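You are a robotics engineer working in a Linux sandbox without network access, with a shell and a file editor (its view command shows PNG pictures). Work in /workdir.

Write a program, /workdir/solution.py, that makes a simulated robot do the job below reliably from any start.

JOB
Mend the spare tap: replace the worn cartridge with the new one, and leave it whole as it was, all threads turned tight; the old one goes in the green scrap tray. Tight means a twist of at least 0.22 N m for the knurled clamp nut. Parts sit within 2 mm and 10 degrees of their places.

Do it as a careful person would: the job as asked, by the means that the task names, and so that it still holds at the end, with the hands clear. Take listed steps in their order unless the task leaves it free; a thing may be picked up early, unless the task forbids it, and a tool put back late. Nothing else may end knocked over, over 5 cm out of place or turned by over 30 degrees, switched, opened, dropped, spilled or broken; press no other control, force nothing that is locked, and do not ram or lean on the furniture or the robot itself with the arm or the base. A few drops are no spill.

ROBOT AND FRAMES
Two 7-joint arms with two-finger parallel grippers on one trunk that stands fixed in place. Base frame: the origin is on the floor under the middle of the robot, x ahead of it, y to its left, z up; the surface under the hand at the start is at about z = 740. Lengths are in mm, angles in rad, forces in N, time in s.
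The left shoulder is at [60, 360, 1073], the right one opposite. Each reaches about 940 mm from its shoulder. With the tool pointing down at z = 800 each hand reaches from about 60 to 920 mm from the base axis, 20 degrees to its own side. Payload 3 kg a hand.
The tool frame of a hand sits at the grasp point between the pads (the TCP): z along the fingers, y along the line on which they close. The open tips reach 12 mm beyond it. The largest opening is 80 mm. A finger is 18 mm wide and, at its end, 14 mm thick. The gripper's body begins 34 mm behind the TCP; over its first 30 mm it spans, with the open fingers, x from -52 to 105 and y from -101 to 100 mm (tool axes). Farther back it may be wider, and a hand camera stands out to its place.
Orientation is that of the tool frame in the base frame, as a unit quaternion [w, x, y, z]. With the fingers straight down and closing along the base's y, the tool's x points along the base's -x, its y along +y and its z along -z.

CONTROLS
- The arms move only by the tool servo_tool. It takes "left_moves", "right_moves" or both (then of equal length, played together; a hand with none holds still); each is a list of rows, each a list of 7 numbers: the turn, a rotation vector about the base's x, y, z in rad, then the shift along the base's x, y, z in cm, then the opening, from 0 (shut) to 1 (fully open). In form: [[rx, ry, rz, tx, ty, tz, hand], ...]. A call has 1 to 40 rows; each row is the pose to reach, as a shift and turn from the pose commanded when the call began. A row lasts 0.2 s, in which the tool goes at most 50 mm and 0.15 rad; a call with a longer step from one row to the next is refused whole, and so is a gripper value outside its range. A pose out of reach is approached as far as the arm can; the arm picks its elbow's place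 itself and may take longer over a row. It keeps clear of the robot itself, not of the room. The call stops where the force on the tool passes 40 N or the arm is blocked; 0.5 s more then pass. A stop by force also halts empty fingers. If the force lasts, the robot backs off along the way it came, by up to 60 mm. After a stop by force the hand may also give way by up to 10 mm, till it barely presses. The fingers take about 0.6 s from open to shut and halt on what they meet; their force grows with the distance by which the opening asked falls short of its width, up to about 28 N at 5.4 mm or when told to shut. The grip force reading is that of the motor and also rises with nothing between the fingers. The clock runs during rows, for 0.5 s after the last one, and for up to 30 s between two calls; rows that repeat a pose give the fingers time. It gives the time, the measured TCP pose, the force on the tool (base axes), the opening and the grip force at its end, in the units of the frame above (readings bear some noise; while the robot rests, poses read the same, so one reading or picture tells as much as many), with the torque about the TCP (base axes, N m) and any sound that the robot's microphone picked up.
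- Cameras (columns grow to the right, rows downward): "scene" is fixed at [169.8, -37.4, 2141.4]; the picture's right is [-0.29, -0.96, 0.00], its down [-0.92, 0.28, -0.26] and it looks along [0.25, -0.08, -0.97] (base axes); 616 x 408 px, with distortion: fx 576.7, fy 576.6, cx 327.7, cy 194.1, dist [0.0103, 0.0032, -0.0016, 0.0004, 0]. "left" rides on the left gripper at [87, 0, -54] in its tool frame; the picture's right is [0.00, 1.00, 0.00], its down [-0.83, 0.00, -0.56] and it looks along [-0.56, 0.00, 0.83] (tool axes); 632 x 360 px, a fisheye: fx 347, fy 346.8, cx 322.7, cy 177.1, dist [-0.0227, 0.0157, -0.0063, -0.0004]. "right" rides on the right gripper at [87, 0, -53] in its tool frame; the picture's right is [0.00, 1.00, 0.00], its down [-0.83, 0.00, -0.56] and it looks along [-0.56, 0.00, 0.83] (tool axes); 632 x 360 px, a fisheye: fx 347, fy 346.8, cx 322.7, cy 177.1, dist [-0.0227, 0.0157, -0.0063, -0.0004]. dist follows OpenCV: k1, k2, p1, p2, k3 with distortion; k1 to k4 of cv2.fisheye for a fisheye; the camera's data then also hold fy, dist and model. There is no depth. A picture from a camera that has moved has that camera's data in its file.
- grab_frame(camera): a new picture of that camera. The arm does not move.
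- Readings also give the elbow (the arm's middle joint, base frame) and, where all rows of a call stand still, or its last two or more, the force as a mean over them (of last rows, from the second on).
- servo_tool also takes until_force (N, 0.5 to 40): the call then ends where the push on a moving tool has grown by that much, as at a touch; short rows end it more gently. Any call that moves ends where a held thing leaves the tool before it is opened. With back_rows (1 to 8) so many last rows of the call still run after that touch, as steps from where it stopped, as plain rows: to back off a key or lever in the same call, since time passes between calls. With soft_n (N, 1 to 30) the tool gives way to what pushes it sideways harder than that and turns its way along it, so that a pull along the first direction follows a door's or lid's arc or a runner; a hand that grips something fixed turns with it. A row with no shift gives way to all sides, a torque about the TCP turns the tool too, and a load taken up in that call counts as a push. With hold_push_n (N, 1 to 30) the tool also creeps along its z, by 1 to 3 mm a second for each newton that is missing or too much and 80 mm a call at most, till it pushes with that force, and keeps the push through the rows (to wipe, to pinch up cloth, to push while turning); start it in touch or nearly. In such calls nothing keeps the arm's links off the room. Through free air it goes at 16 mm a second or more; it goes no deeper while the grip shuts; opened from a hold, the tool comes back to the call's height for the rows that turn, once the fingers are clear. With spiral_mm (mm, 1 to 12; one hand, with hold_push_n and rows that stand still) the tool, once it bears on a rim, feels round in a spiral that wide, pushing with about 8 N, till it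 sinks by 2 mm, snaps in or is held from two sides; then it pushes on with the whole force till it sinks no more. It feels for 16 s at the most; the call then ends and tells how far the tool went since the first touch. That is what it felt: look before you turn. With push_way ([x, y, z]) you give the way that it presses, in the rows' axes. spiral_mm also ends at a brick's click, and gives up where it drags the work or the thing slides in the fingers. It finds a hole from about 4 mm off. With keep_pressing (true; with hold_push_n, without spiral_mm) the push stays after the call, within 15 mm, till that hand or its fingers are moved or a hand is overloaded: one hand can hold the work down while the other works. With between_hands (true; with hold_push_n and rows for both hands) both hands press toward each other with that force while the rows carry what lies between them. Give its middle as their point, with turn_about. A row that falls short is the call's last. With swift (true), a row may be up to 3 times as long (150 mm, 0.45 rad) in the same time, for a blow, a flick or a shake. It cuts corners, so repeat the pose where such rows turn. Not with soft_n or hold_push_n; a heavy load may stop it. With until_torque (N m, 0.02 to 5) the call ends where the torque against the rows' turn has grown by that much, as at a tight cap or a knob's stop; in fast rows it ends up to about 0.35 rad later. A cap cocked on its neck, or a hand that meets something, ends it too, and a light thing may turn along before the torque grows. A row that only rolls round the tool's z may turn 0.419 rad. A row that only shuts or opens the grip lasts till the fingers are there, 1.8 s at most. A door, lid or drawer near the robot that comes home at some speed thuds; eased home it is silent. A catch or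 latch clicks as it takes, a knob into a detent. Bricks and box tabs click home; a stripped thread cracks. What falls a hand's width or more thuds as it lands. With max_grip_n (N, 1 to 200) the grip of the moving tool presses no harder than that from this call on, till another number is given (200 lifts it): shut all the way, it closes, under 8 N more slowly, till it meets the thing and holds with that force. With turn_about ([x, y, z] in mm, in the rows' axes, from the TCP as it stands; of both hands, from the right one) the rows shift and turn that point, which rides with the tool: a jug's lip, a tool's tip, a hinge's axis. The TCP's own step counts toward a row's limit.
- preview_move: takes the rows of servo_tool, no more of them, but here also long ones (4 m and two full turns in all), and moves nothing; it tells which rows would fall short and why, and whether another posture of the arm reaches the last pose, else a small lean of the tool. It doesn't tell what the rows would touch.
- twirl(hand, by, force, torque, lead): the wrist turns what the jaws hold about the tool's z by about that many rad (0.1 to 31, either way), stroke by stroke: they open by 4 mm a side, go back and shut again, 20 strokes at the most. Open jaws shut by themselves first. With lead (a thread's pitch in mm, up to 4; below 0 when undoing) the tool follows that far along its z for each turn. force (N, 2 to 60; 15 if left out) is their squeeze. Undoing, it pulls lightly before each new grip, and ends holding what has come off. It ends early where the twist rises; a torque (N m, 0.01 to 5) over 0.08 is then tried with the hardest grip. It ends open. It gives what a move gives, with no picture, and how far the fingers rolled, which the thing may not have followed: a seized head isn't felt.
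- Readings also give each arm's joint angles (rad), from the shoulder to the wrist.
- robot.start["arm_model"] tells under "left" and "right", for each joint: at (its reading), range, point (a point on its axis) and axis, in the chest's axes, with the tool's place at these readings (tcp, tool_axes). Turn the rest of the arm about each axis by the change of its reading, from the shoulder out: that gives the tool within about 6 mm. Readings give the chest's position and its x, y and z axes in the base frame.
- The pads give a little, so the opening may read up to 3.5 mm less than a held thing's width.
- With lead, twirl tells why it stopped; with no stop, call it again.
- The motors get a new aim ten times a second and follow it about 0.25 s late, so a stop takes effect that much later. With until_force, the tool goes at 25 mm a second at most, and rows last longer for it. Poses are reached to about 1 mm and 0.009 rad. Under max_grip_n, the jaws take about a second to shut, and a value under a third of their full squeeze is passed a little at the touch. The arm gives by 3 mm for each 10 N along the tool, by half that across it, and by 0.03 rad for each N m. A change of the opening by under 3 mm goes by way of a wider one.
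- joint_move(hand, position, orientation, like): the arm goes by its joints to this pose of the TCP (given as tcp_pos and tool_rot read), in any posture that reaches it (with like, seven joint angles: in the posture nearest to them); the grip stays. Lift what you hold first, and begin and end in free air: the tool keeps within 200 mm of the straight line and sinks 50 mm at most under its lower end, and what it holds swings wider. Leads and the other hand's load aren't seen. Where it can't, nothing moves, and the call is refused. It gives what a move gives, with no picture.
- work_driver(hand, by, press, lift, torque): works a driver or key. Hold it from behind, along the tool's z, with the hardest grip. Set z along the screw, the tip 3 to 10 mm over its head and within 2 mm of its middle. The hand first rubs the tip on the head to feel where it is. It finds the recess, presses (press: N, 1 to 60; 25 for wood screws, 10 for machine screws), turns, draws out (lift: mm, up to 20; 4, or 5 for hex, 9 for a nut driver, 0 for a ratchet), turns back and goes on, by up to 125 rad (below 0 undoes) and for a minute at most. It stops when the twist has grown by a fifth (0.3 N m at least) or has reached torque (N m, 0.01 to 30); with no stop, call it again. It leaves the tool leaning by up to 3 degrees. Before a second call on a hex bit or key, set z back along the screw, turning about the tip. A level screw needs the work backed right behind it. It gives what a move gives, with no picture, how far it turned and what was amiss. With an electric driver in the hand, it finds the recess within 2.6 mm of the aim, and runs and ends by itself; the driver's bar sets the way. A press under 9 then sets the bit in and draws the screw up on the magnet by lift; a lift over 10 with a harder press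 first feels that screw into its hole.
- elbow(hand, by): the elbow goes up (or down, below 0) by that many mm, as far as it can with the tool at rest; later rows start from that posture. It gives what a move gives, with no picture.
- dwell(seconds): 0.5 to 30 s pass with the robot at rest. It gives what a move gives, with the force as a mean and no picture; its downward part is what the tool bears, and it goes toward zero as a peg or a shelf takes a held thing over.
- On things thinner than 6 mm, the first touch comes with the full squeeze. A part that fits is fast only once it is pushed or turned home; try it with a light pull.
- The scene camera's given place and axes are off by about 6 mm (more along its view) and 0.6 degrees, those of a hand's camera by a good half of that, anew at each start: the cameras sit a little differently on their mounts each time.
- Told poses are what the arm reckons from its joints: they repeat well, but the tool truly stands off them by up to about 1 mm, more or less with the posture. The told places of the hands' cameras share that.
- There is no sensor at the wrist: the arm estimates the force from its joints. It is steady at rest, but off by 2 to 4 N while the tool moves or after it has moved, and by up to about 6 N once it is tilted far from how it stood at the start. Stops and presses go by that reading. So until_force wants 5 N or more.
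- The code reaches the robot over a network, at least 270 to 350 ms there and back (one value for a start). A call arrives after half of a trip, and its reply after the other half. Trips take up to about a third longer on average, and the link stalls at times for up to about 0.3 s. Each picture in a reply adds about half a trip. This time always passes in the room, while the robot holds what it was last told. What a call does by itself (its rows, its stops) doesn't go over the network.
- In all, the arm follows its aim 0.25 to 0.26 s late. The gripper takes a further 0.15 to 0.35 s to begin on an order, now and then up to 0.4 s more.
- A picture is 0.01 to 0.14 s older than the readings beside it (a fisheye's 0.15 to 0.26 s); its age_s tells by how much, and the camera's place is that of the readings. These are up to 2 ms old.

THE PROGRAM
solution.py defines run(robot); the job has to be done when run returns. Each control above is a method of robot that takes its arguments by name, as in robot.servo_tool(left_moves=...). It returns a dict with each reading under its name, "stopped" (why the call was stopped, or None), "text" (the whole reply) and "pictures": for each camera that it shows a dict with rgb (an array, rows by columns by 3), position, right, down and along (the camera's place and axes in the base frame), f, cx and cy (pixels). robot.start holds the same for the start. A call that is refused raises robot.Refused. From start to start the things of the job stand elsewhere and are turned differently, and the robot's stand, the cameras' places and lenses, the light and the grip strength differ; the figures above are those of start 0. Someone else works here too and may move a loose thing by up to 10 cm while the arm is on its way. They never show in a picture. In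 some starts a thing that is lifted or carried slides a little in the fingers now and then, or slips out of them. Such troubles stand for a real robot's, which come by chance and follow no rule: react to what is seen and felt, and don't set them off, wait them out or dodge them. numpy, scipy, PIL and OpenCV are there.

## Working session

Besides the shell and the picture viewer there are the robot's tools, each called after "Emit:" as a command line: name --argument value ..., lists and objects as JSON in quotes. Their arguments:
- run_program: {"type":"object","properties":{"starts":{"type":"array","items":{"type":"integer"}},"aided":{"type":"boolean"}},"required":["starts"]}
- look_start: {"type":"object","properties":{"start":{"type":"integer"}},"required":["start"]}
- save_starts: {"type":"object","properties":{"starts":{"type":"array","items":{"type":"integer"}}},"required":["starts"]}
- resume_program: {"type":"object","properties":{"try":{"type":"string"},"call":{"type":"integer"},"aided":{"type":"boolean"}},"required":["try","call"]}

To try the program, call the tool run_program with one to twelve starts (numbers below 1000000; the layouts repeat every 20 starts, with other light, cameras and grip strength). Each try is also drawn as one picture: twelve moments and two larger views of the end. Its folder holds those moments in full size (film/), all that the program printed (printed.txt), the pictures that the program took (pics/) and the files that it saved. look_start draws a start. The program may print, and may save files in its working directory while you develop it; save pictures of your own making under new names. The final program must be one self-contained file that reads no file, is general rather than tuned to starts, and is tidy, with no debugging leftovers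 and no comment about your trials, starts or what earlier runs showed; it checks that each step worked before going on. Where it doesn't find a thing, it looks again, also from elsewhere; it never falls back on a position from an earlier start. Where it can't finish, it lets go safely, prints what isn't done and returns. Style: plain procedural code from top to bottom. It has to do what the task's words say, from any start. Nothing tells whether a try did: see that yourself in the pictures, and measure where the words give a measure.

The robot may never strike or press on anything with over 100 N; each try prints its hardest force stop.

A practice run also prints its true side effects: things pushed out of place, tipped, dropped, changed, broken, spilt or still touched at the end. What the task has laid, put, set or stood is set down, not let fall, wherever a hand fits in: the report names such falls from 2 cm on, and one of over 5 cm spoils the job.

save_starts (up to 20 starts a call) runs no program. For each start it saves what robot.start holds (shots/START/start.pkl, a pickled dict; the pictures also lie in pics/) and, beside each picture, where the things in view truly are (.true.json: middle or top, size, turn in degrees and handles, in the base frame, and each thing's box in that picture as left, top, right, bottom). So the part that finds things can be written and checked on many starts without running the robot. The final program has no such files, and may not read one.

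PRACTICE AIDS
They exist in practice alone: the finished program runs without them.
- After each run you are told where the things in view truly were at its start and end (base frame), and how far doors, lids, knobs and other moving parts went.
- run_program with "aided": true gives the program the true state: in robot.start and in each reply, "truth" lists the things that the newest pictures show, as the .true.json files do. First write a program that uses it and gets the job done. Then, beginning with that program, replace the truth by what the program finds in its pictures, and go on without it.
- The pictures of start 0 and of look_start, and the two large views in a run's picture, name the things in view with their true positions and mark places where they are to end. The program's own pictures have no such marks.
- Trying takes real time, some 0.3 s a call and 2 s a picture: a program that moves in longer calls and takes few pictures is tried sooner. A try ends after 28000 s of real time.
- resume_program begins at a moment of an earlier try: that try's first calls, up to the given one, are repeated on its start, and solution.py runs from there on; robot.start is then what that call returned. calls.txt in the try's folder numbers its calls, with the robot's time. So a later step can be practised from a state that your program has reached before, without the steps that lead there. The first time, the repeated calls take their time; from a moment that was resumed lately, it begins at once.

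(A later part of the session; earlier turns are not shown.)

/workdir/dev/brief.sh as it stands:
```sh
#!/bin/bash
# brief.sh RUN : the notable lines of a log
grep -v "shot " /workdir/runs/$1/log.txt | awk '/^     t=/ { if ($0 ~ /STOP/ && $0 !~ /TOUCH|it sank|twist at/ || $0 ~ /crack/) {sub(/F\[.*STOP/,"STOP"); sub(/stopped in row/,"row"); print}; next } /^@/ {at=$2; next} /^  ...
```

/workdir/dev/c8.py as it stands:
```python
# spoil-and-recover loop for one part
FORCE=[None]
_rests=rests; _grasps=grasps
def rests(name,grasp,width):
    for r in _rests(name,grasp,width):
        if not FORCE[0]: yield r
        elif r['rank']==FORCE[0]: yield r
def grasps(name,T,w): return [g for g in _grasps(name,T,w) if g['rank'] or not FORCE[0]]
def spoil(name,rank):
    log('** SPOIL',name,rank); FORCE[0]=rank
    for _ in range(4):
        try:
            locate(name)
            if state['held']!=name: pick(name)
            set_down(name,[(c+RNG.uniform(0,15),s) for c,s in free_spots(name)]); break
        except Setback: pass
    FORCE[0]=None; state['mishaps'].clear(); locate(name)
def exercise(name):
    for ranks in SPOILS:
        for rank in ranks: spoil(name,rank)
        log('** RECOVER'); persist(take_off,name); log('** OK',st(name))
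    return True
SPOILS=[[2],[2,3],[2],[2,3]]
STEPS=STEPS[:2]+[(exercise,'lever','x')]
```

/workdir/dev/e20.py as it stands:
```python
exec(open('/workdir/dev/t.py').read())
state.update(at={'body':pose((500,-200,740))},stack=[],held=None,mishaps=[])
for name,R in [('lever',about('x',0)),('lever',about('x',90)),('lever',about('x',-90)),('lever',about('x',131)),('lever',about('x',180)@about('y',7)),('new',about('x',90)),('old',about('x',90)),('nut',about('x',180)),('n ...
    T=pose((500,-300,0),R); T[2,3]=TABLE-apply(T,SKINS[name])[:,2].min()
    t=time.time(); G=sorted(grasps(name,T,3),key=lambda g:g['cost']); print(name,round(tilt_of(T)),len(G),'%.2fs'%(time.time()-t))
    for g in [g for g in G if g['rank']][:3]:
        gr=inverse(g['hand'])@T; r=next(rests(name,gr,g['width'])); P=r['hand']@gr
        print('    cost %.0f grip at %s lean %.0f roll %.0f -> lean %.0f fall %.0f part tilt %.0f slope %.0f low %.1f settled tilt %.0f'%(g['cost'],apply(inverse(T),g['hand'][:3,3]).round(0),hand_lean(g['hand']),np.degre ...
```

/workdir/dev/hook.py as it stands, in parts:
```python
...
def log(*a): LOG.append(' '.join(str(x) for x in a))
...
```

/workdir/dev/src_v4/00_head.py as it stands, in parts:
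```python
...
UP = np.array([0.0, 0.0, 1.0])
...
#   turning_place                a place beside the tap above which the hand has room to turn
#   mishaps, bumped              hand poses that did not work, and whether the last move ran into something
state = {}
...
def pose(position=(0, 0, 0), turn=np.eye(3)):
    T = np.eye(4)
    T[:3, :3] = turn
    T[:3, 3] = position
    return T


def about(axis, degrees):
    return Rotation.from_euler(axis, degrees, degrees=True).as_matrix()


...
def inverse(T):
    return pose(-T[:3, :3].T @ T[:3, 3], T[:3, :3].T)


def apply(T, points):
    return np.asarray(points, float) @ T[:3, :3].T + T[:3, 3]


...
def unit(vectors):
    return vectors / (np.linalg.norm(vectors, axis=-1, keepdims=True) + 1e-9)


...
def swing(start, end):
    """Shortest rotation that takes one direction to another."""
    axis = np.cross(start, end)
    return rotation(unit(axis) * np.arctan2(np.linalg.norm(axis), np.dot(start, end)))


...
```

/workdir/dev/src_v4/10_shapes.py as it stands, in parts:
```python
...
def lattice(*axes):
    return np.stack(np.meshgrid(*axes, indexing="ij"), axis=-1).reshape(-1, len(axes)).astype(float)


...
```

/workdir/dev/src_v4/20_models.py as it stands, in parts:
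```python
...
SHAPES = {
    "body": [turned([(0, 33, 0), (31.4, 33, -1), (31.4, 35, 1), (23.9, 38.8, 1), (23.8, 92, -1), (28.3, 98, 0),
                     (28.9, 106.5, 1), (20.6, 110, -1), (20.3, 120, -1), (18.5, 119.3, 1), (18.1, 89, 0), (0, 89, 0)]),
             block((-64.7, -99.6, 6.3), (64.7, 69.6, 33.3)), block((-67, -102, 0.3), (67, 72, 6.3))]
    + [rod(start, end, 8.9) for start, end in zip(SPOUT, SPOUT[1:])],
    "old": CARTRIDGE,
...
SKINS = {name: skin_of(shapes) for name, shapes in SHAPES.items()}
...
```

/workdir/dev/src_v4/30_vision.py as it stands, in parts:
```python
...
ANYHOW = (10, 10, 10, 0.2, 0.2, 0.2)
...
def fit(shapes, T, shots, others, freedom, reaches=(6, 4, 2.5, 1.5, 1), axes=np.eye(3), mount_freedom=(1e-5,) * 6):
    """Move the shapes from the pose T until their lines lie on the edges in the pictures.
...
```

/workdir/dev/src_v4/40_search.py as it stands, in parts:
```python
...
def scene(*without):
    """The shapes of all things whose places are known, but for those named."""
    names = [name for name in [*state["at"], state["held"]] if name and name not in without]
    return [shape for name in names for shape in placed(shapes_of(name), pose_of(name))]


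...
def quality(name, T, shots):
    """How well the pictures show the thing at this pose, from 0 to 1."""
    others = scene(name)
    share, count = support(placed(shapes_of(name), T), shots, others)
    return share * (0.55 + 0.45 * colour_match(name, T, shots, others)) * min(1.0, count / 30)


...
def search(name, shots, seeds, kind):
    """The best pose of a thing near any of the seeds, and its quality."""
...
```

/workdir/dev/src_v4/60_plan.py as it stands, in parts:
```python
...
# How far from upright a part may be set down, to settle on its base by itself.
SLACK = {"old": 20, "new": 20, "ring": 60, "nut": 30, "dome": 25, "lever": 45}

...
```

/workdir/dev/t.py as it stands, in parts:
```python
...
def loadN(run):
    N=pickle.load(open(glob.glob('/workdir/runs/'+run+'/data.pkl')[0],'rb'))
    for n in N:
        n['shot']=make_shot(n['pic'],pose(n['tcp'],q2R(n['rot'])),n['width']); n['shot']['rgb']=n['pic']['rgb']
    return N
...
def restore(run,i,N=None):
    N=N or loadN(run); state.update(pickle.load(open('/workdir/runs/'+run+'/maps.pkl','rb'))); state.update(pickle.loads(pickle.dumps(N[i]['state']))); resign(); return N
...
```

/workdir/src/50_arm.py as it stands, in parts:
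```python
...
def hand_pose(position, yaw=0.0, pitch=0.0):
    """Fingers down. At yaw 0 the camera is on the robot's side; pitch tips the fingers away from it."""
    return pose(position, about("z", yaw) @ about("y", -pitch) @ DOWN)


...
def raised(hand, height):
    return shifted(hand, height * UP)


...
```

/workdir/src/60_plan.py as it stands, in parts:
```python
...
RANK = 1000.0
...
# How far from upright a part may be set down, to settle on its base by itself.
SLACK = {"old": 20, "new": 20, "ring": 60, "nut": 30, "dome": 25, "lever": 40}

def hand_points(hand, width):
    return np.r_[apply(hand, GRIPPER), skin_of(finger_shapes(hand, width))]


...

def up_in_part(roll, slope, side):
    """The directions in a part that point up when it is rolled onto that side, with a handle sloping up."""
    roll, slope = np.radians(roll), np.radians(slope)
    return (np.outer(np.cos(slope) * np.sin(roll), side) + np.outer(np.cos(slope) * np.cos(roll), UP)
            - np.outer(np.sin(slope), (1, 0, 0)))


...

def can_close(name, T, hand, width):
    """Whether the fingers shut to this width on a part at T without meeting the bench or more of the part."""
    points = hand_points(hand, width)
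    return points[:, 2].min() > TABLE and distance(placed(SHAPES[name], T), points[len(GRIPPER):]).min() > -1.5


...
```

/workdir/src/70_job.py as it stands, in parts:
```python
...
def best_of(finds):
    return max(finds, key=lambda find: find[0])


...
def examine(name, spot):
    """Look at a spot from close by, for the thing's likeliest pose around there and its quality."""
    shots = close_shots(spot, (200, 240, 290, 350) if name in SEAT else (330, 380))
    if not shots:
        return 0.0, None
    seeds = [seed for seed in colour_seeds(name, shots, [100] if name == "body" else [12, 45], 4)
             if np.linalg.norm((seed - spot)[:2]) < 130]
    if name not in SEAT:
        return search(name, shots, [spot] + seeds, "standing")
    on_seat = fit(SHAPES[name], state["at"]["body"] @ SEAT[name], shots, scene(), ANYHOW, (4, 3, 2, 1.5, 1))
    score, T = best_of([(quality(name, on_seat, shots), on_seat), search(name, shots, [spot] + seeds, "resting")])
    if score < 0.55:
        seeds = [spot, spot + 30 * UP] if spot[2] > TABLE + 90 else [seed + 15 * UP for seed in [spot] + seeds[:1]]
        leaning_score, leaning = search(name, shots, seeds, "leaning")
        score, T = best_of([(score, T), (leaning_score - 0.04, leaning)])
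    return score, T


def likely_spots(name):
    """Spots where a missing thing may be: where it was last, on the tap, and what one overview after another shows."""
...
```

```bash
cd /workdir; for r in 033_start16 033_start7 033_start2; do echo == $r; dev/brief.sh $r 200 | grep -v "plan_grasp lever None 0s" | sed 's/examine lever [0-9.]* //; s/ lever//' | cut -c1-150 | head -44; done
```

```text
== 033_start16
** SPOIL 2 (@28)
 plan_grasp None 0.2s
 q=0.68 c=[ 497.8 -525.1 750.9] yaw -73.7 tilt 0.1 TRUE(c=[498, -525, 752] yaw -164 tilt 0) 3s
 !! pick there was no room to grip it (@28)
 plan_grasp cost 2071.4 hand [ 505. -555.1 756.8] y-44 lean 20 fall 5.7 0.3s
 q=0.64 c=[ 548.7 -576.3 751. ] yaw -78.4 tilt 0.6 TRUE(c=[549, -577, 752] yaw -169 tilt 0) 3.5s
 confirm False q=0.64 c=[ 548.7 -576.3 751. ] yaw -78.4 tilt 0.6 TRUE lever(c=[549, -577, 752] yaw -169 tilt 0) 3.6s
 plan_grasp None 0.2s
 q=0.59 c=[ 534.6 -583.9 750.8] yaw -47.4 tilt 0.5 TRUE(c=[535, -584, 752] yaw -137 tilt 0) 2.7s
 !! pick there was no room to grip it (@28)
 plan_grasp None 0.2s
 q=0.59 c=[ 545.7 -580.4 749.6] yaw -70.1 tilt 0.6 TRUE(c=[545, -579, 752] yaw -160 tilt 0) 2.4s
 !! pick there was no room to grip it (@28)
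 plan_grasp None 0.2s
 q=0.61 c=[ 524. -585.3 751. ] yaw -32.7 tilt 0.4 TRUE(c=[524, -585, 752] yaw -123 tilt 0) 2.7s
 !! pick there was no room to grip it (@28)
** RECOVER (@28)
** OK TRUE(c=[524, -585, 752] yaw -123 tilt 0) (@141)
** SPOIL 2 (@141)
 plan_grasp None 0.2s
 q=0.60 c=[ 530.3 -573.7 749.4] yaw -55.9 tilt 0.5 TRUE(c=[530, -572, 752] yaw -146 tilt 0) 2.4s
 !! pick there was no room to grip it (@141)
 plan_grasp None 0.2s
 q=0.59 c=[ 518.9 -577.4 750.9] yaw -38.8 tilt 0.5 TRUE(c=[519, -577, 752] yaw -129 tilt 0) 2.6s
 !! pick there was no room to grip it (@141)
 plan_grasp cost 2072.1 hand [ 543.9 -595.6 756.7] y-69 lean 20 fall 5.4 0.3s
 q=0.58 c=[ 471.7 -529. 751.7] yaw -171.9 tilt 0.4 TRUE(c=[472, -529, 752] yaw 98 tilt 0) 17.4s
** SPOIL 3 (@141)
 plan_grasp None 0.2s
 q=0.65 c=[ 456.7 -514.5 751.5] yaw -137.8 tilt 0.3 TRUE(c=[457, -515, 752] yaw 132 tilt 0) 5.1s
 !! pick there was no room to grip it (@141)
 plan_grasp None 0.2s
 q=0.60 c=[ 429.7 -507.1 751.3] yaw -85.9 tilt 0.3 TRUE(c=[430, -507, 752] yaw -176 tilt 0) 5.6s
 !! pick there was no room to grip it (@141)
 plan_grasp None 0.2s
 q=0.39 c=[ 468. -538.8 750.9] yaw -177.4 tilt 0.2 TRUE(c=[468, -536, 752] yaw 97 tilt 0) 18.4s
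 q=0.14 c=[ 444.7 -276.1 782. ] yaw 93.2 tilt 76.4 TRUE(c=[468, -536, 752] yaw 97 tilt 0) 14.4s
 q=0.65 c=[ 467.6 -536.4 750.6] yaw -172.6 tilt 0.6 TRUE(c=[468, -536, 752] yaw 97 tilt 0) 2.7s
 !! pick there was no room to grip it (@141)
 plan_grasp None 0.2s
 q=0.65 c=[ 430. -503.6 750.4] yaw -90.4 tilt 1.8 TRUE(c=[430, -503, 752] yaw 179 tilt 0) 2.6s
 !! pick there was no room to grip it (@141)
** RECOVER (@141)
** OK TRUE(c=[430, -503, 752] yaw 179 tilt 0) (@285)
== 033_start7
** SPOIL 2 (@28)
 plan_grasp None 0.3s
 q=0.59 c=[ 573.8 -411.3 751.6] yaw -19.8 tilt 0.2 TRUE(c=[574, -412, 752] yaw -110 tilt 0) 5.2s
 !! pick there was no room to grip it (@28)
 plan_grasp cost 2068.4 hand [ 602.3 -423.1 757.6] y10 lean 20 fall 5.9 0.3s
 q=0.62 c=[ 474.3 -403.1 749.5] yaw -67 tilt 88.8 TRUE(c=[475, -404, 751] yaw 127 tilt 89) 4.6s
** RECOVER (@28)
 plan_grasp cost 2005.9 hand [ 469.1 -400.6 757.1] y116 lean 0 fall 0 0.2s
 q=0.57 c=[ 553.7 -402. 749.3] yaw -113.3 tilt 89.3 TRUE(c=[554, -403, 751] yaw 81 tilt 89) 4.5s
 plan_grasp cost 2002.8 hand [ 551.8 -396.5 757. ] y70 lean 0 fall 0 0.1s
 q=0.60 c=[ 510.3 -410.2 750. ] yaw 126.7 tilt 88.5 TRUE(c=[511, -411, 751] yaw -39 tilt 89) 4.8s
 plan_grasp cost 2006.1 hand [ 516. -411.3 757.6] y-50 lean 0 fall 0 0.2s
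 t=280 [ 516.6 -411.1 767.2] y-50 t0 STOP row 5: the arm was blocked 
 !! pick the fingers did not get hold of it (@118)
 q=0.54 c=[ 510.5 -410.2 749.9] yaw 126.5 tilt 88.7 TRUE(c=[511, -411, 751] yaw -39 tilt 89) 15.4s
 plan_grasp cost 2006.9 hand [ 526.5 -423.4 755.5] y130 lean 0 fall 0 0.2s
 q=0.60 c=[ 445.8 -384.6 749.8] yaw 6.5 tilt 90.6 TRUE(c=[446, -385, 751] yaw -159 tilt 89) 5.1s
 plan_grasp cost 1061 hand [ 424. -392.2 755.1] y10 lean 20 fall 0 0.4s
 q=0.54 c=[ 460.1 -434.3 751.5] yaw 68.9 tilt 97.8 TRUE(c=[455, -433, 751] yaw -101 tilt 89) 6.8s
 confirm False q=0.54 c=[ 457.9 -432.6 745.9] yaw 64.2 tilt 93.5 TRUE lever(c=[455, -433, 751] yaw -101 tilt 89) 6.9s
 plan_grasp cost 2007.4 hand [ 456.2 -434.6 759.5] y69 lean 20 fall 0 0.3s
 q=0.59 c=[ 571.2 -409.4 750.2] yaw 147.6 tilt 89.2 TRUE(c=[572, -410, 751] yaw -18 tilt 89) 6.6s
 plan_grasp cost 1075.3 hand [ 579.3 -409.7 757.4] y151 lean 20 fall 0 0.3s
 q=0.49 c=[ 447.7 -428.4 749.8] yaw 79.5 tilt 97.5 TRUE(c=[442, -428, 751] yaw -90 tilt 89) 7.8s
 confirm False q=0.55 c=[ 444.5 -427.5 745.2] yaw 75.1 tilt 92.3 TRUE lever(c=[442, -428, 751] yaw -90 tilt 89) 7.8s
 plan_grasp cost 2008.1 hand [ 440.9 -445.6 756.9] y80 lean 20 fall 0 0.2s
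 q=0.58 c=[ 469.5 -400.1 751.7] yaw -73.7 tilt 87.3 TRUE(c=[471, -402, 751] yaw 121 tilt 89) 3.7s
 plan_grasp cost 1064.7 hand [ 466.5 -396.4 759. ] y-71 lean 15 fall 0 0.3s
 q=0.50 c=[ 448. -413.1 749.1] yaw 41.9 tilt 1.3 TRUE(c=[446, -414, 752] yaw -49 tilt 0) 7.3s
 confirm False q=0.53 c=[ 448.3 -413.2 748.7] yaw 42 tilt 1.3 TRUE lever(c=[446, -414, 752] yaw -49 tilt 0) 7.3s
** OK TRUE(c=[446, -414, 752] yaw -49 tilt 0) (@318)
** SPOIL 2 (@318)
 plan_grasp cost 2072.4 hand [ 470. -391.4 755.5] y12 lean 20 fall 7.2 0.3s
 q=0.61 c=[ 509.6 -396.3 750.8] yaw 48.2 tilt 0.3 TRUE(c=[510, -398, 752] yaw -42 tilt 0) 3.8s
** SPOIL 3 (@318)
 plan_grasp None 0.2s
 q=0.63 c=[ 572.6 -383.6 751.1] yaw 163.7 tilt 0.6 TRUE(c=[572, -385, 752] yaw 74 tilt 0) 2.8s
 !! pick there was no room to grip it (@318)
 plan_grasp None 0.2s
 q=0.57 c=[ 565.5 -392.9 751.3] yaw 140.7 tilt 0.7 TRUE(c=[566, -394, 752] yaw 51 tilt 0) 18.4s
 !! pick there was no room to grip it (@318)
 plan_grasp None 0.2s
 q=0.59 c=[ 490.4 -383.5 751.6] yaw 23.3 tilt 0.2 TRUE(c=[491, -384, 752] yaw -67 tilt 0) 3.9s
 !! pick there was no room to grip it (@318)
== 033_start2
** SPOIL 2 (@28)
 plan_grasp None 0.2s
 q=0.61 c=[ 621.7 -456.2 751.2] yaw 42.2 tilt 0.3 TRUE(c=[622, -456, 752] yaw -48 tilt 0) 5s
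 !! pick there was no room to grip it (@28)
 plan_grasp None 0.2s
 q=0.58 c=[ 606.9 -445. 751.3] yaw 11.3 tilt 1.4 TRUE(c=[607, -445, 752] yaw -79 tilt 0) 5.3s
 !! pick there was no room to grip it (@28)
 plan_grasp cost 2068.6 hand [ 636.8 -437.6 757.3] y-19 lean 20 fall 5.3 0.2s
 q=0.62 c=[ 520. -451. 751.] yaw 72.7 tilt 0.4 TRUE(c=[520, -451, 752] yaw -17 tilt 0) 5.6s
** RECOVER (@28)
** OK TRUE(c=[520, -451, 752] yaw -17 tilt 0) (@121)
** SPOIL 2 (@121)
 plan_grasp cost 2066.5 hand [ 527.7 -421.2 757. ] y43 lean 20 fall 5.6 0.2s
 q=0.54 c=[ 508.4 -445.6 750.2] yaw 61.7 tilt 89.2 TRUE(c=[509, -446, 751] yaw -105 tilt 89) 18.3s
** SPOIL 3 (@121)
 plan_grasp None 0.1s
 q=0.57 c=[ 569.8 -434.8 749.2] yaw 149.4 tilt 90 TRUE(c=[569, -435, 751] yaw -16 tilt 89) 3.7s
 !! pick there was no room to grip it (@121)
 plan_grasp None 0.1s
 q=0.59 c=[ 549.5 -427.8 749.8] yaw 145.8 tilt 90 TRUE(c=[550, -428, 751] yaw -20 tilt 89) 3.5s
 !! pick there was no room to grip it (@121)
 plan_grasp None 0.1s
 q=0.60 c=[ 533.2 -422.5 749.5] yaw 142.7 tilt 91.1 TRUE(c=[533, -422, 751] yaw -22 tilt 89) 2.5s
 !! pick there was no room to grip it (@121)
 plan_grasp None 0.1s
 q=0.58 c=[ 511.2 -409.9 749.5] yaw 142.8 tilt 90.8 TRUE(c=[512, -409, 751] yaw -22 tilt 89) 3.6s
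 !! pick there was no room to grip it (@121)
** RECOVER (@121)
 plan_grasp cost 1049.7 hand [ 521.6 -412.4 755. ] y-33 lean 44 fall 0 0.2s
 plan_rest cost 105.4 hand [724.2 22.7 791.8] y90 lean 50 fall 0 3s
 q=0.64 c=[728. 55. 749.7] yaw -47.6 tilt 89 TRUE(c=[728, 55, 751] yaw 146 tilt 89) 5.3s
 confirm False q=0.64 c=[728. 55. 749.7] yaw -47.6 tilt 89 TRUE lever(c=[728, 55, 751] yaw 146 tilt 89) 5.3s
 plan_grasp cost 1051.7 hand [718.3 59.5 755.2] y136 lean 44 fall 0 0.3s
 !! pick the fingers did not get hold of it (@260)
 q=0.61 c=[727.9 54.8 750. ] yaw -47.9 tilt 89.2 TRUE(c=[728, 55, 751] yaw 146 tilt 89) 3.8s
 plan_grasp cost 1064.5 hand [709.1 68.3 755.3] y-45 lean 20 fall 0 0.2s
 q=0.65 c=[ 515.2 -487.7 749.5] yaw 96.6 tilt 88.9 TRUE(c=[515, -487, 751] yaw -69 tilt 89) 6.6s
 confirm False q=0.39 c=[ 517.9 -487.6 752.3] yaw 101 tilt 8.9 TRUE lever(c=[515, -487, 751] yaw -69 tilt 89) 6.6s
 plan_grasp cost 2009.8 hand [ 519.1 -488.8 756.6] y100 lean 20 fall 0 0.2s
 q=0.48 c=[ 615.7 -461.8 749.5] yaw -6.4 tilt 86.7 TRUE(c=[617, -455, 751] yaw -179 tilt 89) 18.5s
 plan_grasp cost 2003.6 hand [ 611.9 -457.5 757. ] y-10 lean 0 fall 0 0.2s
 q=0.58 c=[ 621.3 -443.1 749.5] yaw 145.8 tilt 88.4 TRUE(c=[622, -443, 751] yaw -19 tilt 89) 3.4s
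 plan_grasp cost 1063.5 hand [ 642.9 -451.4 754.5] y-30 lean 20 fall 0 0.2s
 plan_rest cost 106 hand [717.2 38.6 798. ] y90 lean 55 fall 1.5 2.9s
```

```bash
cd /workdir; for r in 033_start7 033_start2; do grep -A32 "plan_grasp lever cost 10[0-9][0-9]" runs/$r/log.txt | grep "plan_grasp lever cost 1\|check_grasp\|plan_rest\|TOUCH\|confirm\|examine" | sed 's/| grasp.*TRUE/TRUE/; s/ F\[[^]]*\]//; s/q\[[^]]*\]//; s/ lever//g; s/\.0//g' | cut -c1-170 | head -42; done; dev/brief.sh 033_start2 | grep -c "plan_grasp lever cost"; ls -la --time-style=full-iso runs/033_start*/log.txt runs/032*/log.txt dev/c8.py
```

```text
   plan_grasp cost 1061 hand [ 424.  -392.2  755.1] y10 lean 20 fall 0 0.4s
   confirm True q=0.53 c=[ 445.2 -384.7  749.8] yaw 6.3 tilt 90.6  TRUE(c=[446, -385, 751] yaw -159 tilt 89) 
   check_grasp True q=0.31 c=[ 430.7 -387.9  791.3] yaw 6.6 tilt 90.5 TRUE(c=[431, -389, 793] yaw -166 tilt 90) 
   plan_rest cost 68.7 hand [ 479.  -431.9  797.3] y50 lean 54 fall 0 0.4s
   check_grasp True q=0.38 c=[ 473.5 -412.2  812. ] yaw 95.3 tilt 54.8 TRUE(c=[475, -416, 816] yaw 17 tilt 54) 
     t=416 [ 479.3 -432.9  797.1] y50 t55 Tz-0.11 w15.4 g25  el=-420 STOP stopped in row 7: TOUCH 
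   plan_grasp cost 1075.3 hand [ 579.3 -409.7  757.4] y151 lean 20 fall 0 0.3s
   confirm True q=0.54 c=[ 572.  -409.7  750.2] yaw 147.3 tilt 89.2  TRUE(c=[572, -410, 751] yaw -18 tilt 89) 
   check_grasp True q=0.53 c=[ 584.2 -416.4  791.1] yaw 148 tilt 89.1 TRUE(c=[585, -418, 793] yaw -22 tilt 90) 
   plan_rest cost 75.2 hand [ 458.  -417.2  788.5] y50 lean 50 fall 1.1 0.6s
   check_grasp True q=0.50 c=[ 451.4 -410.7  815.4] yaw 93.7 tilt 57.3 TRUE(c=[453, -412, 817] yaw 18 tilt 58) 
   examine 0.49 q=0.49 c=[ 447.7 -428.4  749.8] yaw 79.5 tilt 97.5  TRUE(c=[442, -428, 751] yaw -90 tilt 89) 7.8s
   plan_grasp cost 1064.7 hand [ 466.5 -396.4  759. ] y-71 lean 15 fall 0 0.3s
   confirm True q=0.47 c=[ 470.2 -399.3  751.7] yaw -73.7 tilt 87.3  TRUE(c=[471, -402, 751] yaw 121 tilt 89) 
   check_grasp True q=0.42 c=[ 481.7 -395.3  793.7] yaw -73.7 tilt 87.1 TRUE(c=[482, -398, 793] yaw 120 tilt 89) 
   plan_rest cost 74.5 hand [ 455.  -417.5  780.3] y50 lean 45 fall 0 0.9s
   check_grasp True q=0.30 c=[ 449.6 -412.1  809. ] yaw 70.2 tilt 48.6 TRUE(c=[450, -412, 807] yaw -8 tilt 50) 
     t=656 [ 454.7 -417.5  775.6] y50 t45 Tz-08 w13.3 g25  el=-382 STOP stopped in row 9: TOUCH 
   examine 0.50 q=0.50 c=[ 448.  -413.1  749.1] yaw 41.9 tilt 1.3  TRUE(c=[446, -414, 752] yaw -49 tilt 0) 7.3s
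   confirm False q=0.53 c=[ 448.3 -413.2  748.7] yaw 42 tilt 1.3  TRUE(c=[446, -414, 752] yaw -49 tilt 0) 7.3s
   plan_grasp cost 1049.7 hand [ 521.6 -412.4  755. ] y-33 lean 44 fall 0 0.2s
   confirm True q=0.59 c=[ 511.3 -409.3  749.5] yaw 142.8 tilt 90.8  TRUE(c=[512, -409, 751] yaw -22 tilt 89) 
   check_grasp True q=0.52 c=[ 536.9 -425.9  783.7] yaw 144 tilt 90.9 TRUE(c=[537, -426, 784] yaw -33 tilt 90) 
   plan_rest cost 105.4 hand [724.2  22.7 791.8] y90 lean 50 fall 0 3s
   check_grasp True q=0.38 c=[734.5  25.6 818.8] yaw -23.3 tilt 55.9 TRUE(c=[734, 25, 820] yaw -108 tilt 56) 
     t=558 [723.2  23.4 791.8] y90 t51 Tz0.17 w14.1 g35  el=-211 STOP stopped in row 6: TOUCH 
   plan_grasp cost 1051.7 hand [718.3  59.5 755.2] y136 lean 44 fall 0 0.3s
   confirm True q=0.65 c=[728.3  54.4 749.7] yaw -47.9 tilt 89  TRUE(c=[728, 55, 751] yaw 146 tilt 89) 
     t=587 [711.9  65.7 765.1] y136 t44 Tz-0.25 w27.7 g0  el=-99 STOP stopped in row 5: TOUCH 
   examine 0.61 q=0.61 c=[727.9  54.8 750. ] yaw -47.9 tilt 89.2  TRUE(c=[728, 55, 751] yaw 146 tilt 89) 3.8s
   plan_grasp cost 1064.5 hand [709.1  68.3 755.3] y-45 lean 20 fall 0 0.2s
   confirm True q=0.48 c=[728.3  55.3 750. ] yaw -48.1 tilt 89.2  TRUE(c=[728, 55, 751] yaw 146 tilt 89) 
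   check_grasp True q=0.45 c=[718.6  65.4 792. ] yaw -48.7 tilt 89.2 TRUE(c=[717, 65, 793] yaw 154 tilt 89) 
   plan_rest cost 67.8 hand [ 537.6 -479.2  797.9] y70 lean 53 fall 0 0.8s
   check_grasp True q=0.42 c=[ 526.9 -464.8  815.7] yaw 115.4 tilt 54.6 TRUE(c=[528, -464, 816] yaw 36 tilt 55) 
     t=643 [ 538.  -479.8  797.6] y70 t53 Tz02 w15.6 g35  el=-262 STOP stopped in row 7: TOUCH 
   plan_grasp cost 1063.5 hand [ 642.9 -451.4  754.5] y-30 lean 20 fall 0 0.2s
   confirm True q=0.57 c=[ 621.9 -443.   749.5] yaw 146.2 tilt 88.4  TRUE(c=[622, -443, 751] yaw -19 tilt 89) 
   check_grasp True q=0.36 c=[ 636.  -451.   792.4] yaw 154.3 tilt 88.1 TRUE(c=[636, -451, 793] yaw -27 tilt 90) 
   plan_rest cost 106 hand [717.2  38.6 798. ] y90 lean 55 fall 1.5 2.9s
   check_grasp True q=0.46 c=[730.1  27.2 816.9] yaw -43.5 tilt 51 TRUE(c=[731, 28, 818] yaw -125 tilt 52) 
     t=836 [717.   38.5 798.8] y90 t54 Tz-05 w15.2 g35  el=-284 STOP stopped in row 5: TOUCH 
   plan_grasp cost 1061 hand [ 472.4 -441.9  755.2] y10 lean 20 fall 0 0.3s
   confirm True q=0.55 c=[ 493.5 -434.5  750.1] yaw 5.8 tilt 90.8  TRUE(c=[495, -434, 751] yaw -159 tilt 89) 
   check_grasp True q=0.34 c=[ 480.  -437.4  791.9] yaw 5.2 tilt 90.5 TRUE(c=[480, -437, 792] yaw -174 tilt 90) 
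   plan_rest cost 64.3 hand [ 647.6 -452.5  797.7] y130 lean 55 fall 0 1.3s
   check_grasp True q=0.39 c=[ 629.3 -453.9  814.8] yaw 176 tilt 54.7 TRUE(c=[630, -454, 816] yaw 98 tilt 54) 
     t=1097 [ 648.  -453.   797.1] y130 t55 Tz-0.21 w15.6 g35  el=-394 STOP stopped in row 6: TOUCH 
   plan_grasp cost 1078.1 hand [ 630.7 -394.7  756.7] y191 lean 20 fall 0 0.3s
   confirm True q=0.38 c=[ 623.  -392.2  749.5] yaw -165.9 tilt 90.5  TRUE(c=[624, -399, 751] yaw 21 tilt 89) 
   check_grasp True q=0.45 c=[ 638.2 -390.1  791.5] yaw -166.2 tilt 90.5 TRUE(c=[640, -397, 793] yaw 21 tilt 89) 
   plan_rest cost 83.7 hand [685.8 -17.1 791.4] y90 lean 55 fall 0 4.7s
   check_grasp True q=0.43 c=[694.7 -20.3 819.6] yaw 35.9 tilt 63.5 TRUE(c=[689, -21, 816] yaw 113 tilt 116) 
     t=1631 [685.6 -17.3 792.1] y90 t55 Tz-0.30 w13.3 g35  el=-126 STOP stopped in row 6: TOUCH 
   examine 0.51 q=0.51 c=[699.1 -50.8 750.1] yaw 71.7 tilt 90.7  TRUE(c=[700, -50, 751] yaw -94 tilt 89) 12.6s
   confirm False q=0.50 c=[705.3 -52.2 749.7] yaw 80.3 tilt 97  TRUE(c=[700, -50, 751] yaw -94 tilt 89) 12.6s
   plan_grasp cost 1066.2 hand [669.2  28.2 755.5] y-67 lean 20 fall 0 0.4s
   confirm True q=0.39 c=[674.6   6.2 750. ] yaw -65.2 tilt 91.9  TRUE(c=[681, 8, 751] yaw 122 tilt 89) 
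   check_grasp True q=0.42 c=[669.9  18.1 791.8] yaw -64.6 tilt 91.9 TRUE(c=[676, 22, 793] yaw 118 tilt 90) 
   plan_rest cost 78 hand [652.1 -21.9 797.9] y70 lean 55 fall 0 2.6s
   check_grasp True q=0.45 c=[669.1 -18.3 815.8] yaw 23.5 tilt 54.5 TRUE(c=[664, -17, 812] yaw 103 tilt 126) 
     t=1847 [652.8 -22.2 798.3] y70 t55 Tz-0.26 w15.6 g35  el=-137 STOP stopped in row 6: TOUCH 
26
-rw-r--r-- 1 agent agent    910 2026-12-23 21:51:29.349069179 +0000 dev/c8.py
-rw-r--r-- 1 agent agent  39338 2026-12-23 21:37:36.824974813 +0000 runs/032_start36/log.txt
-rw-r--r-- 1 agent agent  36717 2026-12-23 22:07:56.293975299 +0000 runs/033_start16/log.txt
-rw-r--r-- 1 agent agent 119757 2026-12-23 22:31:07.863796677 +0000 runs/033_start2/log.txt
-rw-r--r-- 1 agent agent  57457 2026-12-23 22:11:52.934183870 +0000 runs/033_start7/log.txt
```

```bash
cd /workdir; python3 - <<'E'
def sub(f,a,b):
    s=open(f).read(); assert s.count(a)==1,(f,a,s.count(a)); open(f,'w').write(s.replace(a,b))
s=open('src/60_plan.py').read()
i=s.index('def up_in_part('); j=s.index('def can_close')
s=s[:i]+'''def ups_in_part(tilts, side, raises):
    """The directions in a part that point up when it is tilted so far with that side up, and then
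    turned so far about its axis as to raise a handle."""
    tilts, raises = np.radians(tilts), np.radians(raises)
    sides = np.outer(np.cos(raises), side) - np.outer(np.sin(raises), (1, 0, 0))
    return np.sin(tilts)[:, None] * sides + np.outer(np.cos(tilts), UP)


def rests(name, grasp, width):
    """Ways to set a part so gripped down at the origin, the best first: the hand, and the pose that the part
    settles in. Standing it up ranks before laying it on its side, and that before leaving it upside down."""
    lever, hand, held = name == "lever", inverse(grasp), hand_pose((0, 0, 0)) @ grasp
    side = unit(held[2, :3] * [not lever, 1, 0] + [0, 1e-4, 0])
    gripper = hand_points(hand, width + 8)
    for rank, tilt, slack in ((1, 0, SLACK[name]), (1 if name == "old" else 2, 90, 20 if lever else 10), (3, 180, 10)):
        offs, raises = lattice(np.arange(-slack, slack + 1, 5), (0, 15, 30, 45, 60) if lever else [0]).T
        ups = ups_in_part(tilt + offs, side, raises)
        leans = np.degrees(np.arccos(np.clip(ups @ held[2, :3], -1, 1)))
        bottoms = (SKINS[name] @ ups.T).min(0)
        falls = np.maximum(0.5 + bottoms - (gripper @ ups.T).min(0), 0)
        costs = np.where((leans < 56) & (falls < 10), np.abs(offs) + raises / 10 + 3 * falls + leans / 8, np.inf)
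        final = ups_in_part([173], side, [-90]) if lever and rank == 3 else ups_in_part([tilt], side, [0])
        for i in np.argsort(costs)[:min(4, np.isfinite(costs).sum())]:
            part = pose(turn=swing(held[:3, :3] @ ups[i], UP)) @ held
            settled = pose(turn=swing(part[:3, :3] @ final[0], UP)) @ part
            yield dict(cost=rank * RANK + costs[i], rank=rank, fall=falls[i],
                       hand=raised(part @ hand, falls[i] - bottoms[i] - part[2, 3]),
                       settled=raised(settled, -apply(settled, SKINS[name])[:, 2].min()))


'''+s[j:]
open('src/60_plan.py','w').write(s)
sub('src/60_plan.py','"lever": 40}','"lever": 45}')
E
sed -i 's/\[:3\]:/[:6]:/' dev/e20.py; python3 dev/e20.py | sed -n 8,35p
```

```text
lever 90 46 0.19s
    cost 1055 grip at [-54.   7.  10.] lean 15 roll 15 -> lean 33 fall 0 part tilt 45 slope 11 low 0.0 settled tilt 0
    cost 1056 grip at [-41.   7.  10.] lean 25 roll 15 -> lean 31 fall 0 part tilt 45 slope 11 low 0.0 settled tilt 0
    cost 1061 grip at [-38.   8.  10.] lean 15 roll 15 -> lean 33 fall 2 part tilt 45 slope 11 low 2.0 settled tilt 0
    cost 1062 grip at [-54.   7.  10.] lean 15 roll -15 -> lean 33 fall 0 part tilt 45 slope 11 low 0.0 settled tilt 0
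    cost 1063 grip at [-41.   7.  10.] lean 25 roll -15 -> lean 31 fall 0 part tilt 45 slope 11 low 0.0 settled tilt 0
    cost 1068 grip at [-38.   8.  10.] lean 15 roll -15 -> lean 33 fall 2 part tilt 45 slope 11 low 2.0 settled tilt 0
lever 90 46 0.16s
    cost 1055 grip at [-54.  -7.  10.] lean 15 roll -15 -> lean 33 fall 0 part tilt 45 slope 11 low 0.0 settled tilt 0
    cost 1056 grip at [-41.  -7.  10.] lean 25 roll -15 -> lean 31 fall 0 part tilt 45 slope 11 low 0.0 settled tilt 0
    cost 1061 grip at [-38.  -8.  10.] lean 15 roll -15 -> lean 33 fall 2 part tilt 45 slope 11 low 2.0 settled tilt 0
    cost 1062 grip at [-54.  -7.  10.] lean 15 roll 15 -> lean 33 fall 0 part tilt 45 slope 11 low 0.0 settled tilt 0
    cost 1063 grip at [-41.  -7.  10.] lean 25 roll 15 -> lean 31 fall 0 part tilt 45 slope 11 low 0.0 settled tilt 0
    cost 1068 grip at [-38.  -8.  10.] lean 15 roll 15 -> lean 33 fall 2 part tilt 45 slope 11 low 2.0 settled tilt 0
lever 131 77 0.23s
    cost 2009 grip at [-38.   4.   7.] lean 15 roll 15 -> lean 30 fall 0 part tilt 90 slope 15 low 0.0 settled tilt 90
    cost 2009 grip at [-38.   7.   5.] lean 15 roll 15 -> lean 30 fall 0 part tilt 90 slope 15 low 0.0 settled tilt 90
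    cost 2009 grip at [-54.   6.   5.] lean 15 roll 15 -> lean 30 fall 0 part tilt 90 slope 15 low 0.0 settled tilt 90
    cost 2010 grip at [-39.   3.   7.] lean 25 roll 15 -> lean 25 fall 0 part tilt 90 slope 15 low 0.0 settled tilt 90
    cost 2010 grip at [-41.   7.   5.] lean 25 roll 15 -> lean 25 fall 0 part tilt 90 slope 15 low 0.0 settled tilt 90
    cost 2010 grip at [-56.   6.   6.] lean 25 roll 15 -> lean 25 fall 0 part tilt 90 slope 15 low 0.0 settled tilt 90
lever 173 130 0.45s
    cost 2033 grip at [-58.   0.   3.] lean 44 roll -0 -> lean 54 fall 0 part tilt 95 slope 60 low -0.0 settled tilt 90
    cost 2041 grip at [-57.   0.   2.] lean 32 roll -0 -> lean 54 fall 0 part tilt 105 slope 57 low -0.0 settled tilt 90
    cost 2042 grip at [-43.   0.   2.] lean 44 roll -0 -> lean 45 fall 0 part tilt 105 slope 57 low -0.0 settled tilt 90
    cost 2055 grip at [-41.   0.   1.] lean 32 roll -0 -> lean 49 fall 3 part tilt 110 slope 54 low 3.0 settled tilt 90
    cost 2059 grip at [-5. -3.  2.] lean 44 roll -3 -> lean 32 fall 5 part tilt 110 slope 54 low 5.3 settled tilt 90
    cost 2063 grip at [-40.   0.   5.] lean 32 roll -0 -> lean 49 fall 6 part tilt 110 slope 54 low 5.7 settled tilt 90
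```

```bash
cd /workdir; cat > dev/e21.py <<'E'
exec(open('/workdir/dev/t.py').read())
import re
run=sys.argv[1]
L=open('/workdir/runs/%s/log.txt'%run).read().split('\n')
N=loadN(run); shots=[]
for l in L:
    m=re.match(r'\s+shot (\d+)',l)
    if m: shots.append(int(m.group(1)))
    m=re.search(r'examine lever (\S+) q=\S+ c=\[([^\]]*)\].*TRUE lever\(c=\[([^\]]*)\] yaw (\S+) tilt (\d+)',l)
    if m and int(m.group(5)) in range(80,100):
        c=np.array(m.group(2).split(),float); t=np.array(m.group(3).split(','),float)
        if np.linalg.norm(c-t)<3.5: continue
        restore(run,shots[-1],N); S=[N[i]['shot'] for i in shots[-2:]]
        q,T=search('lever',S,[t],'resting')
        F=fit(SHAPES['lever'],T@pose((0,0,16.8),about('x',180)),S,scene(),ANYHOW,(4,3,2,1.5,1))
        cen=lambda T:apply(T,(-33.5,0,12))
        print(shots[-1],'log q',m.group(1),'err',(c-t).round(1),'| search %.2f'%q,(cen(T)-t).round(1),'| flip %.2f'%quality('lever',F,S),(cen(F)-t).round(1))
E
timeout 500 python3 dev/e21.py 033_start2;  timeout 70 python3 dev/e21.py 033_start7
```

```text
57 log q 0.48 err [-1.3 -6.8 -1.5] | search 0.56 [-0.1 -0.1 -2. ] | flip 0.49 [-1.2 -6.7 -1.6]
96 log q 0.12 err [-153.9  245.4   30.4] | search 0.53 [-1.4  1.5  0.6] | flip 0.45 [ 3.5  6.3 -1.7]
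128 log q 0.46 err [-1.1  6.4 -1.5] | search 0.46 [-1.   6.4 -1.5] | flip 0.56 [ 0.2 -0.1 -1.3]
130 log q 0.14 err [-129.5  171.8   31.9] | search 0.35 [-3.4  3.6 -1.1] | flip 0.30 [-3.   2.5  5.3]
141 log q 0.45 err [-6.3 -2.3 -1. ] | search 0.56 [-0.3  0.2 -0.7] | flip 0.44 [-6.4 -2.3 -0.9]
143 log q 0.13 err [-186.6 -236.3   32.7] | search 0.46 [ 0.3 -0.1 -0.7] | flip 0.42 [-5.8 -2.5 -1. ]
40 log q 0.54 err [ 5.1 -1.3  0.5] | search 0.63 [-0.1  0.7 -0.5] | flip 0.52 [ 6.4 -1.8 -0.7]
50 log q 0.49 err [ 5.7 -0.4 -1.2] | search 0.45 [-1.8  0.7  1.2] | flip 0.41 [ 4.5 -0.6  1. ]
```

```bash
cd /workdir; python3 - <<'E'
def sub(f,a,b):
    s=open(f).read(); assert s.count(a)==1,(f,a,s.count(a)); open(f,'w').write(s.replace(a,b))
sub('src/70_job.py','''        score, T = best_of([(score, T), (leaning_score - 0.04, leaning)])
''','''        score, T = best_of([(score, T), (leaning_score - 0.04, leaning)])
    if name == "lever":  # on its side, it looks much the same either way round
        rolled = fit(SHAPES[name], T @ pose((0, 0, 16.8), about("x", 180)), shots, scene(), ANYHOW, (4, 3, 2, 1.5, 1))
        score, T = best_of([(score, T), (quality(name, rolled, shots) - 0.01, rolled)])
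''')
sub('src/00_head.py','''#   mishaps, bumped              hand poses that did not work, and whether the last move ran into something''','''#   mishaps, bumped              hand poses not to be tried again and again, and whether the last move ran into something''')
E
grep -n "mishaps, bumped" src/00_head.py | awk '{print length}'; sed -i 's/hand poses not to be tried again and again, and whether the last move ran into something/hand poses better not repeated, and whether the last move ran into something/' src/00_head.py; awk 'length>120' src/*.py; dev/build.sh dev/hook.py
```

```text
124
1875 solution.py
```

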